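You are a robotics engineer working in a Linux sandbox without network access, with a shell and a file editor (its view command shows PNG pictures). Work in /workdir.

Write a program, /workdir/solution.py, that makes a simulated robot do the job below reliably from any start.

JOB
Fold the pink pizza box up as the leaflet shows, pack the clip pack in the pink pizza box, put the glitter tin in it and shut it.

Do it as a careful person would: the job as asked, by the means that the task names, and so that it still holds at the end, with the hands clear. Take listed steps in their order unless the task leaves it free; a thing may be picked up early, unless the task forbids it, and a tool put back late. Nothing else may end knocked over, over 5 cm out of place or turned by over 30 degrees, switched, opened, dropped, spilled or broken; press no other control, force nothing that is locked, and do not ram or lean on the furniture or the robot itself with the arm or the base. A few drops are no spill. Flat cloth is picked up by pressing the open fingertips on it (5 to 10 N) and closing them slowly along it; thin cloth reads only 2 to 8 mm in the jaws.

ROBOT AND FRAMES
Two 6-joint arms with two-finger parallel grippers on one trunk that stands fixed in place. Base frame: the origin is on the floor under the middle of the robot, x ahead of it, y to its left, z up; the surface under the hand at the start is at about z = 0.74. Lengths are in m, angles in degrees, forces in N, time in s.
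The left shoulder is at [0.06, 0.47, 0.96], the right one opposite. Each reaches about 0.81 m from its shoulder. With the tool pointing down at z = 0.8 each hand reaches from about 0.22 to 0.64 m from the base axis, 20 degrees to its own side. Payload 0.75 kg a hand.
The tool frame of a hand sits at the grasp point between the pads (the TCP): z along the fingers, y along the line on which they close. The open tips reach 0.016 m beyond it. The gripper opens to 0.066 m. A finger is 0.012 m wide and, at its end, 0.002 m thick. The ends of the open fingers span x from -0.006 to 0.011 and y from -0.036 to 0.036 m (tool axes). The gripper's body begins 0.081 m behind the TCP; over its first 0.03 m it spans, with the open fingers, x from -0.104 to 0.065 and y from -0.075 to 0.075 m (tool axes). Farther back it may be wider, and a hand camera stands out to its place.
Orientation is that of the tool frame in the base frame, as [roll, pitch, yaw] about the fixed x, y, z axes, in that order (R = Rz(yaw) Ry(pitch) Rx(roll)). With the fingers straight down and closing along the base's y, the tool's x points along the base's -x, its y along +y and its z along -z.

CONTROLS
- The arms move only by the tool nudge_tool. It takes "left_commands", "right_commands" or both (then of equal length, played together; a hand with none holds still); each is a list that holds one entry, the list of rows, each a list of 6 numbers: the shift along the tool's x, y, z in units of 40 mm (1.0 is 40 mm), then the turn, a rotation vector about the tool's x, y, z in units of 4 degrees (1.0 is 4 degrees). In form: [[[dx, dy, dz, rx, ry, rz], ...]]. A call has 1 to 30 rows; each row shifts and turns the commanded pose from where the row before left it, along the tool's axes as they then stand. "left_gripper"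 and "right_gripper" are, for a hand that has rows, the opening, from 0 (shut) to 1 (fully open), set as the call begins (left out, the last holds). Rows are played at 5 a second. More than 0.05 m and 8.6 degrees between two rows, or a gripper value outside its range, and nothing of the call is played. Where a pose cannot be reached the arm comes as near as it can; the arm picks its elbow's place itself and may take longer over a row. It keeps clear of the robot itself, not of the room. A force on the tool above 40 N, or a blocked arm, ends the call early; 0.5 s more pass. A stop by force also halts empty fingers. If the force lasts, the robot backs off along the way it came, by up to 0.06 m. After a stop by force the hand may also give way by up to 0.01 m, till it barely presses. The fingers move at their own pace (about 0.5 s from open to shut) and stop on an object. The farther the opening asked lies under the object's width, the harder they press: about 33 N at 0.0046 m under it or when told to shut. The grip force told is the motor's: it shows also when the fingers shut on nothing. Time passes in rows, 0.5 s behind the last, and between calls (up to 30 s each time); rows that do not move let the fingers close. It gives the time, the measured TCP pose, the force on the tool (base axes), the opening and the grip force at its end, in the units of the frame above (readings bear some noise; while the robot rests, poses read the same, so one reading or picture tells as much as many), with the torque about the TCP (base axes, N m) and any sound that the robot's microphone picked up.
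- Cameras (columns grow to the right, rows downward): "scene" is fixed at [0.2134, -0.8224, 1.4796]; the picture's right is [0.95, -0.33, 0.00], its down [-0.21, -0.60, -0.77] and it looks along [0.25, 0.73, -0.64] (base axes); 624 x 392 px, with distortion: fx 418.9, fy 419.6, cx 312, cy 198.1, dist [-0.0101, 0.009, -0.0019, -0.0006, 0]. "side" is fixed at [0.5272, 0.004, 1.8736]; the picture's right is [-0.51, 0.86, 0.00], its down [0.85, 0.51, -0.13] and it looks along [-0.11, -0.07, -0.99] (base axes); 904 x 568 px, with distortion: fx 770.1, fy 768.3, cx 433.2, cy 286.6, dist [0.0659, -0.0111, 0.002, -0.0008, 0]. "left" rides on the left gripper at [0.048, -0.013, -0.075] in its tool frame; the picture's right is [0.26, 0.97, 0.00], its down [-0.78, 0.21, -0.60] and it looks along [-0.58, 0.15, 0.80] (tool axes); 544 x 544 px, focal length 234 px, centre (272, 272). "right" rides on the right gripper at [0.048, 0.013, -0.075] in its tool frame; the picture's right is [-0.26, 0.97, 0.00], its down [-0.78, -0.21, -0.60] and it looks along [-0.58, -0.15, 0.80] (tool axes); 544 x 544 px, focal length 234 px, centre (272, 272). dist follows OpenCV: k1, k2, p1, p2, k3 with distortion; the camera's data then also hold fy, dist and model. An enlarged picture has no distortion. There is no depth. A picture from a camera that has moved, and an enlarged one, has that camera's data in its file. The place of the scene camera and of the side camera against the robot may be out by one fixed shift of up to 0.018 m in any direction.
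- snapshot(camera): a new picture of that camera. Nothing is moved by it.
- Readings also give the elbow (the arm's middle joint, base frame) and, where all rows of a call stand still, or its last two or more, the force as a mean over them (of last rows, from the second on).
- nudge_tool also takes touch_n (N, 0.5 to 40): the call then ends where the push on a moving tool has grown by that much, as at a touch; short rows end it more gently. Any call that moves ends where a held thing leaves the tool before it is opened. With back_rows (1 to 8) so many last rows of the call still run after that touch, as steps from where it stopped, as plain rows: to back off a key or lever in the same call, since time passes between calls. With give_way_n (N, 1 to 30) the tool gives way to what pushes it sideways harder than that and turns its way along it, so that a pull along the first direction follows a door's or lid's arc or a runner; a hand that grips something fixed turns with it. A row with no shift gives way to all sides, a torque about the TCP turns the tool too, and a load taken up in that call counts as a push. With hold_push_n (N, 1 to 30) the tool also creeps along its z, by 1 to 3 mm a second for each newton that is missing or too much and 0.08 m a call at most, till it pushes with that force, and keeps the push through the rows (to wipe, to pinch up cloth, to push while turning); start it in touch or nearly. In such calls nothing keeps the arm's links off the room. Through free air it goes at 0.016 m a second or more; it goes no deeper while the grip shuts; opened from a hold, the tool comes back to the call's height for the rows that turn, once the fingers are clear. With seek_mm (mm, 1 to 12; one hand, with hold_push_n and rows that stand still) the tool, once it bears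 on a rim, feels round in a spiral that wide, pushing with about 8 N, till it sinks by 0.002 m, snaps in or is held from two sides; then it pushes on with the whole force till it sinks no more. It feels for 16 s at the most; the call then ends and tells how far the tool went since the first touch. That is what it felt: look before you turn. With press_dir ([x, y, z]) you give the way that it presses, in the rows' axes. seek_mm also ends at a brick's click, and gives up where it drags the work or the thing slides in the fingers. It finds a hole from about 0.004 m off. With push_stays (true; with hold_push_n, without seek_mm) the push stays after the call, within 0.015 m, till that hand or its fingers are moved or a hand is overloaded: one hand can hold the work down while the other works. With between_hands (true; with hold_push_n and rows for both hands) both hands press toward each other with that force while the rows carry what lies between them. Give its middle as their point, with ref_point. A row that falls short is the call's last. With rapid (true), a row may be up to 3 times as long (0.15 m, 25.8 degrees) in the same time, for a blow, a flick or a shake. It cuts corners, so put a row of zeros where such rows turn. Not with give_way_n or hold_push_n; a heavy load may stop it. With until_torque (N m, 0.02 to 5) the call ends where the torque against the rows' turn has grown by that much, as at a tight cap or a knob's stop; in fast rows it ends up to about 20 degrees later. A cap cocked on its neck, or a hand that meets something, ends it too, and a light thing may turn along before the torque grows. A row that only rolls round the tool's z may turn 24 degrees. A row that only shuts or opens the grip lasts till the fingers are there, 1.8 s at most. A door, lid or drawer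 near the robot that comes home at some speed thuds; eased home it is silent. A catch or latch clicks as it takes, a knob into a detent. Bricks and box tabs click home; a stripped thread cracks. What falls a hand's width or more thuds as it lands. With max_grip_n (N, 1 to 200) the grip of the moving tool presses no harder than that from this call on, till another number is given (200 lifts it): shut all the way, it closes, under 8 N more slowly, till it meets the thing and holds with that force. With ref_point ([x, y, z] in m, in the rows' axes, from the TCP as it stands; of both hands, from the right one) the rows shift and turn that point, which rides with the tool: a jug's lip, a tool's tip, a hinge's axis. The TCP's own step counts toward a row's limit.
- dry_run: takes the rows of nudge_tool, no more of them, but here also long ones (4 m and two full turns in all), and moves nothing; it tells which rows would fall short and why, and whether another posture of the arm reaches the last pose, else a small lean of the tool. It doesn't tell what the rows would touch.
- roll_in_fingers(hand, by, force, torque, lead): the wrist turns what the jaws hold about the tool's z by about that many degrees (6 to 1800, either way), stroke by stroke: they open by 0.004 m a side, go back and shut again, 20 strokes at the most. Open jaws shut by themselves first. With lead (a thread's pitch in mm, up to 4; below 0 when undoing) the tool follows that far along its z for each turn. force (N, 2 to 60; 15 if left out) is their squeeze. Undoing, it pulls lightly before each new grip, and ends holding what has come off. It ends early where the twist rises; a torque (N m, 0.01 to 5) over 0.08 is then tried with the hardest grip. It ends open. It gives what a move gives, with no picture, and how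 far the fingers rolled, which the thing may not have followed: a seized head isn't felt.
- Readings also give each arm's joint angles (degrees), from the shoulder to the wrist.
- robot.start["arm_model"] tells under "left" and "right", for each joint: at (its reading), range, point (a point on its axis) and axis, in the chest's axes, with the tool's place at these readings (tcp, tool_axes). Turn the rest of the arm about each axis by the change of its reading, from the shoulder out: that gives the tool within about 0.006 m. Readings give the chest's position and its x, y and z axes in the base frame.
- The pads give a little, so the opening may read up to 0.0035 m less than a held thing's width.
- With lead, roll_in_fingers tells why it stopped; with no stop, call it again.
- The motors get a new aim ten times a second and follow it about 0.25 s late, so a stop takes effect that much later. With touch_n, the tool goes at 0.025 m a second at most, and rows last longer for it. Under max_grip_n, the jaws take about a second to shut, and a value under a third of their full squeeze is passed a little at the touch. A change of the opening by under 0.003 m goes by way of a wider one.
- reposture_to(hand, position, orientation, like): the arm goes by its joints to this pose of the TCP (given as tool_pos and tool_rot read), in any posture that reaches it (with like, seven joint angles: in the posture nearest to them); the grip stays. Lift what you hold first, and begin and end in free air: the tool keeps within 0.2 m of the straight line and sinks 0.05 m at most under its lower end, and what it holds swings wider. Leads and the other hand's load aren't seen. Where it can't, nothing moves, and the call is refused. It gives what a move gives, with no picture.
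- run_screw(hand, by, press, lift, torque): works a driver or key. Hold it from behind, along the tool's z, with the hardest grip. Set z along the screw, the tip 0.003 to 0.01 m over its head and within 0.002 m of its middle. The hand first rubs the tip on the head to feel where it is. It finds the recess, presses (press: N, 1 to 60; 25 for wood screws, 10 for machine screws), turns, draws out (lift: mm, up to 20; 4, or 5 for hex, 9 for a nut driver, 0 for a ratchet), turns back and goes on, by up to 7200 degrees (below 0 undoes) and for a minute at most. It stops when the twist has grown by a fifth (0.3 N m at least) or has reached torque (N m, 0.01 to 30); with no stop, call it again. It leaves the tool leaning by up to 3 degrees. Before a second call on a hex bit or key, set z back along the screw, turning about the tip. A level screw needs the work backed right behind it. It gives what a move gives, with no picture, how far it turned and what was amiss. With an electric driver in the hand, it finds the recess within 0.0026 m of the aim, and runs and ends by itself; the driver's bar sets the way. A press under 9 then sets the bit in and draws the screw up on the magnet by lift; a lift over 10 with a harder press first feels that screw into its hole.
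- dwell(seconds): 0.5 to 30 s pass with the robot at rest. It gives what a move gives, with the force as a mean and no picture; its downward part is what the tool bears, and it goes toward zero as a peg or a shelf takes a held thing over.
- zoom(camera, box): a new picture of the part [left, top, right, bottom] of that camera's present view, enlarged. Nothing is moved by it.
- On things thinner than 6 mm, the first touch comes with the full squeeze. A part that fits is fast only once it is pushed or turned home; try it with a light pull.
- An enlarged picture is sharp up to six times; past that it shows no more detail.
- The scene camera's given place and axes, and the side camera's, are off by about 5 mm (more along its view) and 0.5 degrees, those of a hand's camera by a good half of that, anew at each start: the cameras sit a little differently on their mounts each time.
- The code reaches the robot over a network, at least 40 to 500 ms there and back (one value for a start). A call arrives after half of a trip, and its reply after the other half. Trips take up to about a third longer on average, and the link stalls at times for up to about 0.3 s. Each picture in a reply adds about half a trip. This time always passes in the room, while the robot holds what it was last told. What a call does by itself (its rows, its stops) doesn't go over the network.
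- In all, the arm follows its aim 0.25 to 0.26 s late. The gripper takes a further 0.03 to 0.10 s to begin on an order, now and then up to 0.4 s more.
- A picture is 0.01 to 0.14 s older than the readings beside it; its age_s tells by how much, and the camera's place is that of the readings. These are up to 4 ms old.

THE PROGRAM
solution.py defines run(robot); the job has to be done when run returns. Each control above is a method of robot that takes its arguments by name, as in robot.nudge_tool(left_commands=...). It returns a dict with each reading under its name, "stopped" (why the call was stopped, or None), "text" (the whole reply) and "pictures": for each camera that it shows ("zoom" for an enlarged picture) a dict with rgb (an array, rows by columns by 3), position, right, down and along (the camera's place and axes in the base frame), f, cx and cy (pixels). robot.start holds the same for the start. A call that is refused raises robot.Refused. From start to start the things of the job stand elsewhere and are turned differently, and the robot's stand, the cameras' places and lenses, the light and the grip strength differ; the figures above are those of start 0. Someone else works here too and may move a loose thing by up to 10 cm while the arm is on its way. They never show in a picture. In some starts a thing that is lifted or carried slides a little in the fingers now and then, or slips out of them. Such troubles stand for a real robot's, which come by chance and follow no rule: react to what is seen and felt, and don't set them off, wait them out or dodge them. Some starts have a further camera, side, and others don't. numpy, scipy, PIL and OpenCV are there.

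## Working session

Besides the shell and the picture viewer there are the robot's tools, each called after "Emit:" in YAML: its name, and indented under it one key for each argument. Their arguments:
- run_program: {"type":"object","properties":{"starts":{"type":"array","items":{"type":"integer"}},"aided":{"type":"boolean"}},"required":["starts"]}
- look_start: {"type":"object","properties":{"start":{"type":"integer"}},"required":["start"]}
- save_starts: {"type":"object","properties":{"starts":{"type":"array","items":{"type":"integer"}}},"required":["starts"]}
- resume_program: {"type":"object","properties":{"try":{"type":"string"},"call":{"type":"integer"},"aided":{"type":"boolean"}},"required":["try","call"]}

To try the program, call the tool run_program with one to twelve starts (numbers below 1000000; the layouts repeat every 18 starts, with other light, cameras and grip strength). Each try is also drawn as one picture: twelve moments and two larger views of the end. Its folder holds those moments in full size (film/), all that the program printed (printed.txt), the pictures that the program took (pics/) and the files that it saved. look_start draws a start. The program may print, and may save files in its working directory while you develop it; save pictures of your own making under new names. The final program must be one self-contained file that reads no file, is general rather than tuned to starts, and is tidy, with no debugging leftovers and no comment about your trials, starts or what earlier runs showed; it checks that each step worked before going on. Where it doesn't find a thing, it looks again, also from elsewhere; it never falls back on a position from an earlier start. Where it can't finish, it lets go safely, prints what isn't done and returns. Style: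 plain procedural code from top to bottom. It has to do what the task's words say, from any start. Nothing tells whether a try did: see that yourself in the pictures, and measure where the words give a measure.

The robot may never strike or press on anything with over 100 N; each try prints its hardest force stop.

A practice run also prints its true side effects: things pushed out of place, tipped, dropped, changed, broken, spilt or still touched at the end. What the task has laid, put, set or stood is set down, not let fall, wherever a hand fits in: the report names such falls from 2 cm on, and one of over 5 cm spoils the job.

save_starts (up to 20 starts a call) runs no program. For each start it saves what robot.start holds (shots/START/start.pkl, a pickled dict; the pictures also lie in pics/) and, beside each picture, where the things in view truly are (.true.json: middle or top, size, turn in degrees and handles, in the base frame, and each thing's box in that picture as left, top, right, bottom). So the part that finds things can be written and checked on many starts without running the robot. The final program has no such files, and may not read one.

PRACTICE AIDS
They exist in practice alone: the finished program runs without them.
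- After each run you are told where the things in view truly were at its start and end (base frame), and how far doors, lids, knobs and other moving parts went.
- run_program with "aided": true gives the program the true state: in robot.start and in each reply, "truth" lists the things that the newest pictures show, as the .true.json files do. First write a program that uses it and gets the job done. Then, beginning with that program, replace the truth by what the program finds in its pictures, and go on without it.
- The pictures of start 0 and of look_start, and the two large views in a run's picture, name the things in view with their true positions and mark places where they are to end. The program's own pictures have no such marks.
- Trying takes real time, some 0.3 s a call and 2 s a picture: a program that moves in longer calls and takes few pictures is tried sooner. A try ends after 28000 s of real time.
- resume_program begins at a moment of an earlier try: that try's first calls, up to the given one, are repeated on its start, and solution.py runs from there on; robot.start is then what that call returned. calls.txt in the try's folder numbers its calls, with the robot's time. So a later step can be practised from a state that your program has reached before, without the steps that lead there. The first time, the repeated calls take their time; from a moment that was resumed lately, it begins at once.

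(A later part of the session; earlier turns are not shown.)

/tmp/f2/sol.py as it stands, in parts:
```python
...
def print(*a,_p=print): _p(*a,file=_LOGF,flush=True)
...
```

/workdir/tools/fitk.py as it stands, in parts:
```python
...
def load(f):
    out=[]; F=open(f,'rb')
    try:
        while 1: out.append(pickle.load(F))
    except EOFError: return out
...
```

```bash
cd /workdir && for s in 5 6; do echo == $s; sed -n '/CP far_side/,$p' runs/030_start$s/log.txt | cut -c1-130 | grep -v -E '^(ease|open)' | head -48; done
```

```text
== 5
CP far_side 109
tow     t169  B383,-147,-1 
easiest right 0 1.00
SEEN    t174 r -103,-64,52 e-2,-4,-8 F1,2,-1 w66.0  B383,-147,-1 
CUT None ["right hand out of reach, approached as far as the arm can: row 2 (row 2: the arm would meet the robot's body; short by 
SEEN    t177 r -128,-61,9 e0,0,0 F-0,1,1 w66.0  B383,-147,-1 
CUT None ["right hand out of reach, approached as far as the arm can: row 1 (row 1: the arm would meet the robot's body; short by 
SEEN    t180 r -130,-64,9 e0,0,0 F1,1,-0 w66.0  B383,-147,-1 
CUT None ["right hand out of reach, approached as far as the arm can: row 3 (row 3: the arm would meet the robot's body; short by 
SEEN    t182 r -127,-59,2 e0,0,0 F-1,-1,2 w66.0  B383,-147,-1 
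CUT None ["right hand out of reach, approached as far as the arm can: row 1 (row 1: the arm would meet the robot's body; short by 
SEEN    t185 r -128,-64,10 e0,0,0 F0,-1,0 w66.0  B383,-147,-1 
CUT None ["right hand out of reach, approached as far as the arm can: row 3 (row 3: the arm would meet the robot's body; short by 
SEEN    t188 r -129,-60,2 e0,0,0 F-0,-0,2 w66.0  B383,-147,-1 
CUT None ["right hand out of reach, approached as far as the arm can: row 1 (row 1: the arm would meet the robot's body; short by 
SEEN    t190 r -127,-64,9 e0,0,0 F1,0,-0 w66.0  B383,-147,-1 
CUT None ["right hand out of reach, approached as far as the arm can: row 1 (row 1: the arm would meet the robot's body; short by 
SEEN    t193 r -129,-62,10 e0,0,0 F1,2,-0 w66.0  B383,-147,-1 
CUT None ["right hand out of reach, approached as far as the arm can: row 3 (row 3: the arm would meet the robot's body; short by 
SEEN    t196 r -127,-59,5 e0,0,0 F1,-0,2 w66.0  B383,-147,-1 
CUT None ["right hand out of reach, approached as far as the arm can: row 3 (row 3: the arm would meet the robot's body; short by 
SEEN    t199 r -128,-62,1 e0,0,0 F-2,-2,8 w65.7  B383,-147,-1 
CUT None ["right hand out of reach, approached as far as the arm can: row 3 (row 3: the arm would meet the robot's body; short by 
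CP near_side 144
easiest right 1 1.00
grasp   t217 r -103,-14,26 e-2,-4,-8 F0,0,1 w0.2  B383,-146,-1 
easiest left 44 0.37
CUT stopped in row 5 (left hand): the force on the tool passed its limit at 40 N (the readings are from after the stop); the comma
nfe     t225 l -150,78,4 e8,0,12 F-2,11,21 w0.7 nfe=1.8 B383,-151,0 
seen    t232 l -150,113,86 e-2,5,-4 F2,-3,-0 w0.0  B380,-145,-1 
easiest right 1 1.00
grasp   t239 r 103,-9,33 e1,1,-1 F0,-1,15 w2.0 far=90 B382,-145,-1 
easiest left 62 0.47
ffe     t249 l 83,69,21 e3,3,-2 F-4,5,2 w0.0 ffe=160 B382,-145,-1 
seen    t255 l 76,107,88 e1,1,-2 F3,-4,-2 w0.0 far=85 ffe=82 B382,-145,-1 
CP front_ears 175
easiest right 4 0.90
easiest left 0 1.00
under   t267 l -2,221,5 e-2,0,1 F-10,8,11 w0.9  B382,-145,-1 
CUT stopped in row 3 (left hand): the force on the tool passed its limit at 40 N (the readings are from after the stop); the comma
raised  t268 l 2,218,5 e0,0,0 F0,-1,-0 w0.1  B382,-145,-1 
seen    t271 l -13,217,85 e0,2,-2 F2,-3,-2 w0.1 front=20 inner=18 B386,-151,-3 
tow     t278  B385,-149,-3 
CP front_up 190
[ 77.2  77.2 101.5  80.6  53.5  37.   28.3  19.2   7.5   1.1  -1.4  -0. ] [-9.   0.2  0.6  1.   1.   1.   1.   1.   1.   1.  -9.  
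[76.2 76.2 87.2 75.8 47.7 30.5 21.4 11.9 -0.6 -7.4 -9.9 -8.3] [-9.   0.3  0.9  1.   1.   1.   1.   1.   1.   1.  -9.  -9. ] []
[ 73.4  72.7  71.6  70.2  42.7  25.   15.9   6.5  -5.8 -12.1 -13.8 -12. ] [0.  0.7 1.  1.  1.  1.  1.  1.  1.  1.  1.  1. ] [array
[ 61.8  60.7  59.7  58.2  38.5  20.9  12.1   3.4  -7.8 -12.6 -13.  -10.9] [-0.1  0.   0.4  0.8  1.   1.   1.   1.   1.   1.   1.  
== 6
CP far_side 120
tow     t172  B378,-153,0 
easiest right 0 0.83
SEEN    t176 r -103,-63,52 e-2,-3,-8 F2,2,-0 w65.9  B378,-153,0 
CUT None ["right hand out of reach, approached as far as the arm can: row 1 (row 1: the arm would meet the robot's body; short by 
SEEN    t179 r -128,-61,14 e0,0,0 F0,1,1 w65.9  B378,-153,0 
CUT None ["right hand out of reach, approached as far as the arm can: row 1 (row 1: the arm would meet the robot's body; short by 
SEEN    t181 r -130,-63,12 e0,0,0 F2,1,-1 w65.9  B378,-153,0 
CUT None ["right hand out of reach, approached as far as the arm can: row 1 (row 1: the arm would meet the robot's body; short by 
SEEN    t183 r -129,-62,13 e0,0,0 F-2,-1,1 w65.9  B378,-153,0 
CUT None ["right hand out of reach, approached as far as the arm can: row 1 (row 1: the arm would meet the robot's body; short by 
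SEEN    t186 r -126,-58,13 e0,0,0 F0,2,-1 w65.9  B378,-153,0 
CUT None ["right hand out of reach, approached as far as the arm can: row 1 (row 1: the arm would meet the robot's body; short by 
SEEN    t188 r -128,-61,11 e0,0,0 F-1,-1,0 w65.9  B378,-153,0 
CUT None ["right hand out of reach, approached as far as the arm can: row 1 (row 1: the arm would meet the robot's body; short by 
SEEN    t190 r -127,-61,10 e0,0,0 F1,2,-1 w65.9  B378,-153,0 
CUT None ["right hand out of reach, approached as far as the arm can: row 1 (row 1: the arm would meet the robot's body; short by 
SEEN    t192 r -128,-61,14 e0,0,0 F0,2,-1 w65.9  B378,-153,0 
CUT None ["right hand out of reach, approached as far as the arm can: row 1 (row 1: the arm would meet the robot's body; short by 
SEEN    t194 r -129,-61,13 e0,0,0 F-1,-2,1 w65.9  B378,-153,0 
CUT None ["right hand out of reach, approached as far as the arm can: row 1 (row 1: the arm would meet the robot's body; short by 
SEEN    t196 r -123,-56,13 e0,0,0 F-1,-1,2 w65.9  B378,-153,0 
CUT None ["right hand out of reach, approached as far as the arm can: row 1 (row 1: the arm would meet the robot's body; short by 
CP near_side 155
easiest right 1 1.00
grasp   t213 r -104,-14,27 e-3,-4,-7 F-1,1,0 w0.0  B380,-147,0 
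easiest left 29 0.09
CUT None ["left hand out of reach, approached as far as the arm can: row 4 (row 4: the arm would meet the robot's body; short by 0
CUT None ["left hand out of reach, approached as far as the arm can: row 1 (row 1: the arm would meet the robot's body; short by 0
nfe     t218 l -147,118,1 e0,0,0 F-2,6,10 w0.0  B381,-149,0 
CUT None ["left hand out of reach, approached as far as the arm can: row 1 (row 1: the arm would meet the robot's body; short by 0
seen    t223 l -148,121,1 e0,-1,0 F-2,5,10 w0.0  B381,-150,0 
easiest right 1 1.00
grasp   t229 r 104,-11,33 e2,-1,-1 F-2,-3,18 w2.0 far=89 B382,-150,0 
easiest left 61 0.47
ffe     t242 l 87,67,24 e3,2,-2 F-3,5,1 w0.0 ffe=164 B382,-150,0 
seen    t247 l 76,109,88 e0,0,-2 F4,-3,-1 w0.0 far=83 ffe=84 B382,-150,0 
CP front_ears 187
easiest right 4 0.90
easiest left 0 1.00
under   t257 l -1,219,3 e-1,-1,-1 F-3,2,4 w0.0  B384,-149,0 
raised  t260 l 4,96,82 e4,0,-0 F-1,3,4 w0.0 ffe=88 front=81 inner=35 top=10 B384,-149,0 
seen    t262 l -1,210,87 e-0,2,-0 F2,-2,-1 w0.0 ffe=84 front=39 inner=18 top=1.4 B384,-149,0 
tow     t268  B333,-106,1 
CP front_up 202
easiest left 4 1.00
over    t274 l -0,105,56 e-0,-1,1 F-2,3,8 w46.2 far=80 ffe=120 front=94 inner=39 top=14 B333,-106,1 
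down    t276 l 1,95,54 e1,-9,25 F-7,14,29 w44.4 far=73 ffe=138 front=101 inner=40 top=34 B333,-106,1 
```

View /workdir/view/maps.png

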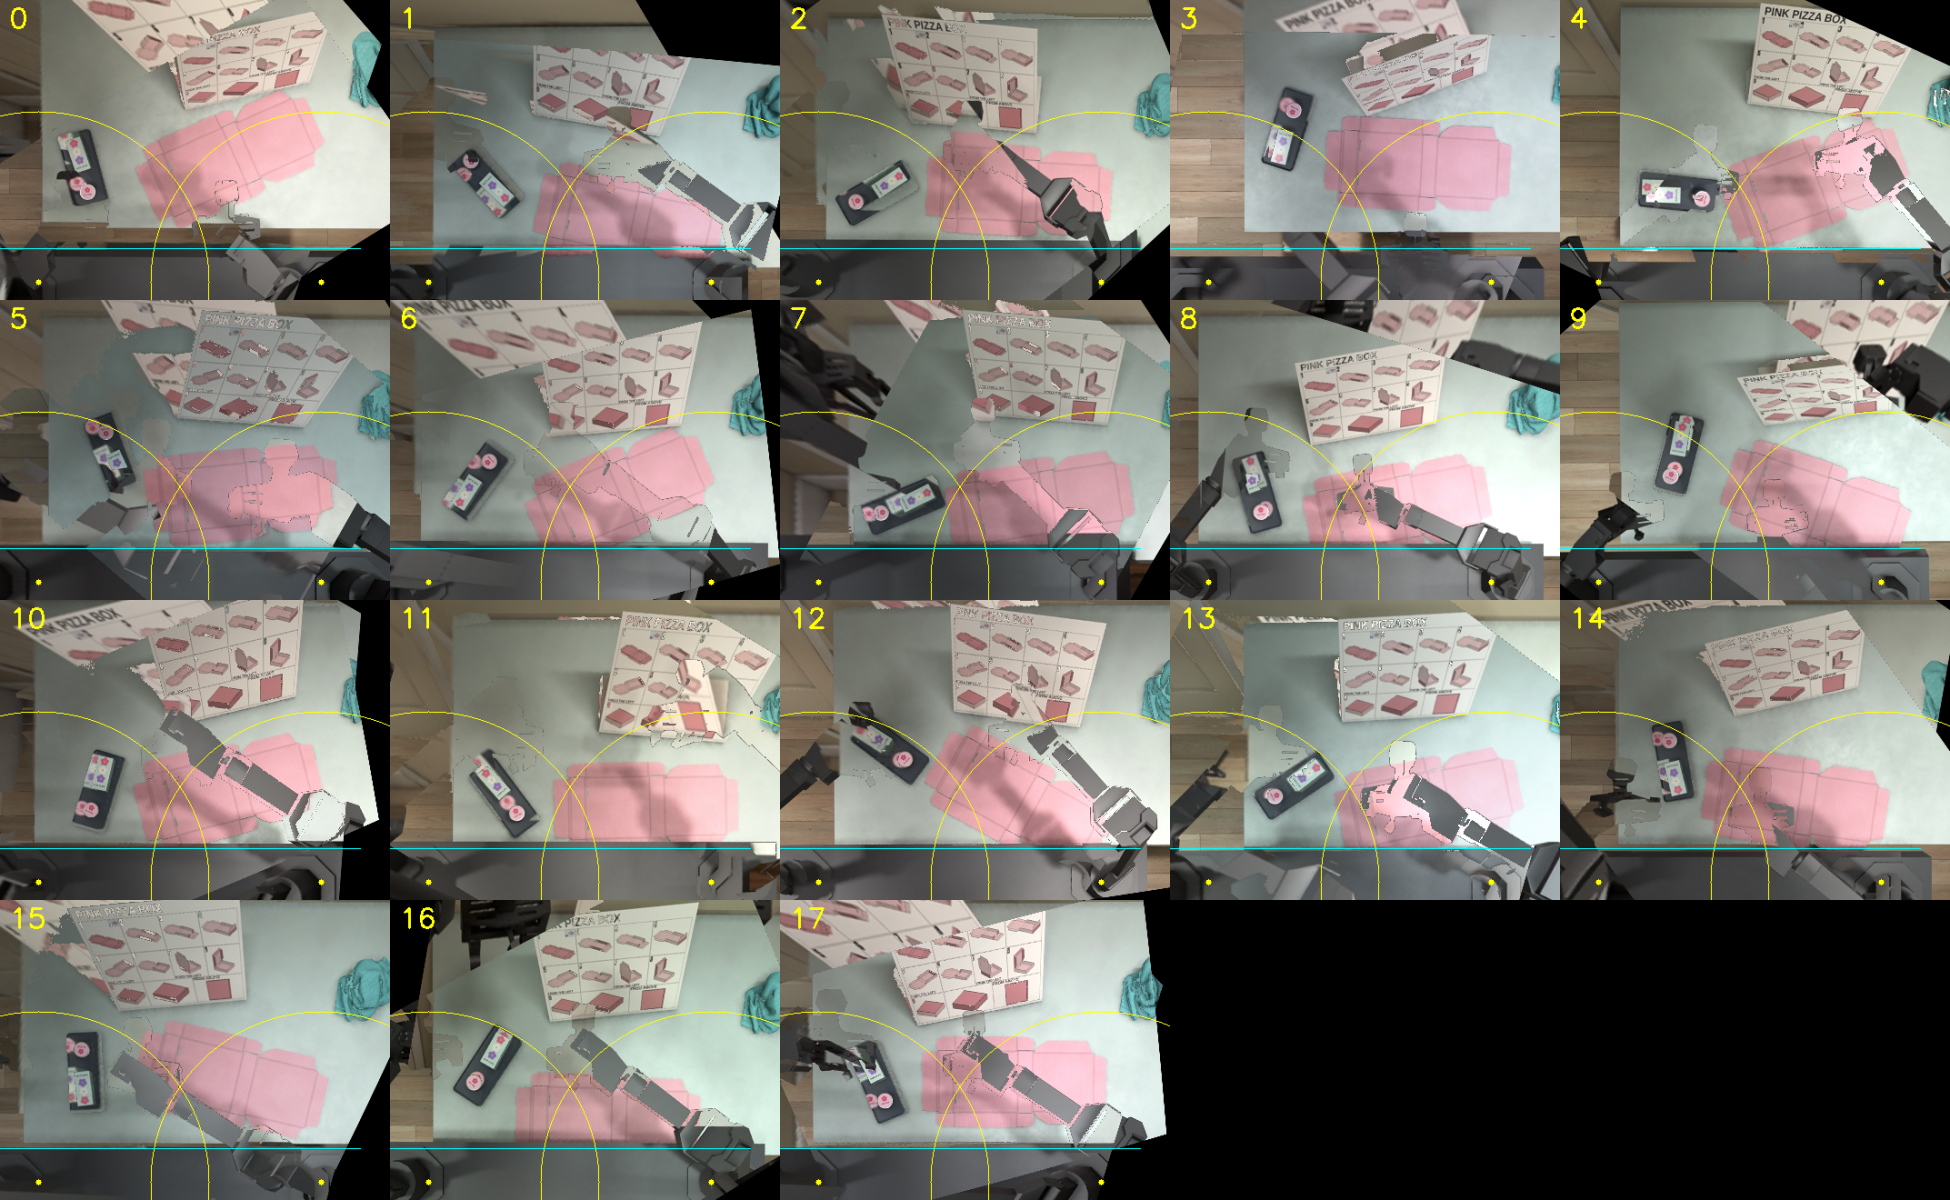

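```bash
cd /workdir && cat tools/fake.py | head -70; python3 - <<'E'
import json,glob
for n in range(18):
    T={}
    for f in glob.glob(f'shots/{n}/pics/*.true.json'):
        for t in json.load(open(f))['things']: T[t['name']]=t
    l=T.get('box leaflet'); b=T['pink pizza box']; tr=T.get('goods tray')
    print(n,b['centre'][:2],round(b['yaw']%360-180),'leaf',l and (l['centre'][:2],l['yaw'],l.get('size')),'tray',tr and (tr['centre'][:2],tr['yaw']),[k for k in T if 'pizza' not in k and k not in('box leaflet','goods tray','clip pack','glitter tin')])
E
```

```text
# kinematic stand-in: catches reach errors and typos before a real run
import sys,pickle,json,runpy,os,numpy as np
from scipy.spatial.transform import Rotation
n=int(sys.argv[1]) if len(sys.argv)>1 else 17
os.makedirs('/tmp/fake',exist_ok=True); os.chdir('/tmp/fake')
S={}; exec(compile(open('/workdir/solution.py').read(),'solution.py','exec'),S)
class R:
    fake=True
    class Refused(Exception): pass
    def __init__(s):
        s.start=pickle.load(open(f'/workdir/shots/{n}/start.pkl','rb'))
        s.start['truth']=json.load(open(f'/workdir/shots/{n}/pics/000_side.true.json'))['things']; s.w={'left':.066,'right':.066}; s.t=0; s.calls=0
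    def rep(s,**k):
        r=dict(s.start); r.update(stopped=None,text='',time=s.t); s.calls+=1
        for h in S['HANDS']:
            q=k.get(h,S['ARM'][h]['aim']); p,M=S['chain'](h,q)[:2]
            r[h+'_tool_pos']=p-M@S['TIP']; r[h+'_tool_rot']=Rotation.from_matrix(M).as_euler('xyz',degrees=True); r[h+'_joint angles']=np.insert(np.degrees(q),2,0); r[h+'_gripper_width']=s.w[h]
        return r
    def reposture_to(s,hand,position,orientation,like): s.t+=1.5; return s.rep(**{hand:np.radians(np.delete(like,2))})
    def nudge_tool(s,**k):
        for h in S['HANDS']:
            if h+'_commands' in k:
                a=np.array(k[h+'_commands'][0]); m=len(a); f=3 if k.get('rapid') else 1
                assert (np.linalg.norm(a[:,:3],axis=1)*.04).max()<.05*f and (np.linalg.norm(a[:,3:],axis=1)*4).max()<8.6*f,('row too long',h,np.abs(a).max(0))
            if h+'_gripper' in k: s.w[h]=k[h+'_gripper']*.066+(.01 if k.get('max_grip_n',200)<200 else 0)
        f=sys._getframe()
        while f and f.f_code.co_name!='stroke': f=f.f_back
        if f and k.get('max_grip_n',200)<200: s.w[f.f_locals['hand']]=f.f_locals['steps'][f.f_locals.get('done',0)][2]
        s.t+=m*.2+.7; return s.rep()
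    def dwell(s,seconds): s.t+=seconds; return s.rep()
    def snapshot(s,camera): return {'pictures':{camera:s.start['pictures'][camera]}}
    def zoom(s,camera,box): return {'pictures':{'zoom':s.start['pictures'][camera]}}
from scipy.spatial import cKDTree
import cv2,traceback
def grid(x,y,z,d=12):
    g=np.stack(np.meshgrid(*[np.linspace(a,b,int(abs(b-a)/d)+2) for a,b in(x,y,z)]),-1).reshape(-1,3); return g*[1,1,-1]/1000
BODY=np.vstack([grid((-30,25),(-76,76),(88,117)),grid((25,62),(-28,28),(88,112)),grid((-125,-45),(-27,27),(110,155)),grid((-45,32),(-32,32),(117,216))])
def fing(w):
    return np.array([(x,s*y,-b) for b in range(25,90,8) for x in(max(-31,-5-.384*b),0,min(24,5+.22*b)) for y in(w*500+.1*b,w*500+min(26,2+.41*b)) for s in(1,-1)])/1000
PP={}
for k,v in S['PANELS'].items():
    P=np.array(v[3],np.float32); g=np.stack(np.meshgrid(*[np.linspace(a,b,int((b-a)/7)+2) for a,b in zip(P.min(0),P.max(0))]),-1).reshape(-1,2)
    g=np.array([q for q in g if cv2.pointPolygonTest(P,tuple(map(float,q)),True)>-.1]); PP[k]=np.c_[g,np.full(len(g),1.5)]
WARN={}
def check(qs,ws):
    F=S['frames'](S['BOX']['pose'],S['BOX']['angles']); T=cKDTree(np.vstack([PP[k]@F[k][0].T+F[k][1] for k in PP]))
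    where='>'.join('%s:%d'%(f.name,f.lineno) if i==0 else f.name for i,f in enumerate([f for f in traceback.extract_stack() if f.filename=='solution.py' and f.name not in('run','stages','move','follow')][::-1]))
    def warn(k,d,lim):
        if d<lim: WARN[(where,k)]=min(d,WARN.get((where,k),9))
    for i in range(max(map(len,qs.values()))):
        C={}
        for h in S['HANDS']:
            p,M=S['true_pose'](h,qs[h][min(i,len(qs[h])-1)] if h in qs else S['ARM'][h]['aim']); B=BODY@M.T+p; C[h]=np.vstack([B,fing(ws[h])@M.T+p])
            if h in qs:
                warn(h+' table',B[:,2].min()-.74,.028); warn(h+' card',T.query(B)[0].min(),.012)
                warn(h+' robot',np.maximum(C[h][:,0]-.156,C[h][:,2]-.90).min(),.01)
                warn(h+' leaflet',((.53+(C[h][:,2]-.74)*.7-C[h][:,0])*.82).min(),.0)
        warn('hands',cKDTree(C['left']).query(C['right'])[0].min(),.03)
_play,_jump=S['play'],S['jump']
def play(paths,grip=None,*a,**k): check(paths,{**r.w,**(grip or {})}); return _play(paths,grip,*a,**k)
def jump(h,q): check({h:np.linspace(S['ARM'][h]['aim'],q,15)},r.w); return _jump(h,q)
S['play'],S['jump']=play,jump
import atexit; atexit.register(lambda:[print('  %s %s %.0f'%(k[0],k[1],v*1000)) for k,v in WARN.items()])
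r=R(); S['run'](r); print('fake ok t=%.0f calls=%d'%(r.t,r.calls))
0 [0.438, -0.091] 24 leaf None tray ([0.431, 0.31], -75.0) []
1 [0.286, -0.103] -12 leaf ([0.676, -0.104], -100.0, [0.42, 0.193, 0.265]) tray ([0.406, 0.273], 132.0) []
2 [0.368, -0.097] -3 leaf None tray ([0.353, 0.278], -150.0) []
3 [0.468, -0.133] -3 leaf None tray None []
4 [0.376, -0.162] 20 leaf None tray ([0.379, 0.208], -6.0) []
5 [0.357, -0.105] 5 leaf None tray ([0.499, 0.234], 111.0) []
6 [0.311, -0.076] 23 leaf None tray ([0.388, 0.308], 54.0) []
7 [0.302, -0.176] 9 leaf None tray ([0.309, 0.181], -158.0) []
8 [0.28, -0.071] 11 leaf ([0.638, -0.065], -80.0, [0.42, 0.193, 0.265]) tray ([0.351, 0.306], -74.0) []
9 [0.342, -0.159] -19 leaf None tray ([0.485, 0.203], -105.0) []
10 [0.344, -0.058] 14 leaf None tray ([0.364, 0.28], -107.0) []
11 [0.309, -0.148] 1 leaf ([0.636, -0.301], -95.0, [0.42, 0.193, 0.265]) tray ([0.34, 0.227], -53.0) []
12 [0.384, -0.129] -29 leaf None tray None []
13 [0.315, -0.177] 11 leaf None tray ([0.391, 0.182], -147.0) []
14 [0.344, -0.098] -8 leaf None tray ([0.466, 0.21], 99.0) []
15 [0.416, -0.098] -13 leaf None tray ([0.423, 0.292], 93.0) []
16 [0.259, -0.037] -1 leaf ([0.695, -0.137], -84.0, [0.42, 0.193, 0.265]) tray ([0.43, 0.267], -123.0) []
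17 [0.391, -0.077] -1 leaf None tray ([0.39, 0.278], -67.0) []
```

```bash
cd /workdir && ls runs/030_start6/pics | grep png | tail -22 | tr '\n' ' '; cat tools/m.py; ls runs/030_start6/film
```

```text
145_right.png 148_right.png 152_right.png 155_right.png 158_right.png 161_right.png 164_right.png 168_right.png 171_right.png 174_right.png 177_right.png 180_right.png 186_left.png 193_left.png 198_left.png 203_left.png 208_left.png 215_left.png 224_left.png 230_left.png 235_left.png 246_left.png import sys,glob,cv2; sys.path.insert(0,'tools'); from mont import mont
a=sys.argv[1:]; d=sorted(glob.glob('runs/*'))[-1]
if a[0].startswith('runs/'): d=a.pop(0)
cols=int(a.pop(0)); w=int(a.pop(0)); fs=[]
for k in a: fs+=sorted(glob.glob(f'{d}/pics/{k}*.png')) or sorted(glob.glob(f'{d}/{k}*.png'))
ims=[]
for f in fs:
    im=cv2.imread(f); cv2.putText(im,f.split('/')[-1][:-4],(5,22),0,.7,(0,255,255),2); ims.append(im)
cv2.imwrite('view/a.png',mont(ims,cols,w))
00_0s.png
01_17s.png
02_37s.png
03_60s.png
04_78s.png
05_98s.png
06_118s.png
07_141s.png
08_165s.png
09_210s.png
10_247s.png
11_284s.png
```

```bash
cd /workdir && ls runs/030_start6/pics | grep png | head -50 | tr '\n' ' '; python3 tools/m.py runs/030_start6 4 400 07 08 09 10 11 12 13 145 20 215 224 23 246 2>&1 | tail -1
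```

```text
000_left.png 000_right.png 000_scene.png 000_side.png 006_left.png 007_right.png 011_left.png 012_right.png 016_left.png 017_right.png 020_left.png 022_right.png 026_left.png 027_right.png 031_left.png 032_right.png 044_left.png 045_right.png 056_left.png 057_right.png 068_left.png 069_right.png 073_right.png 082_right.png 092_right.png 096_right.png 102_right.png 111_right.png 121_right.png 132_right.png 145_right.png 148_right.png 152_right.png 155_right.png 158_right.png 161_right.png 164_right.png 168_right.png 171_right.png 174_right.png 177_right.png 180_right.png 186_left.png 193_left.png 198_left.png 203_left.png 208_left.png 215_left.png 224_left.png 230_left.png 
```

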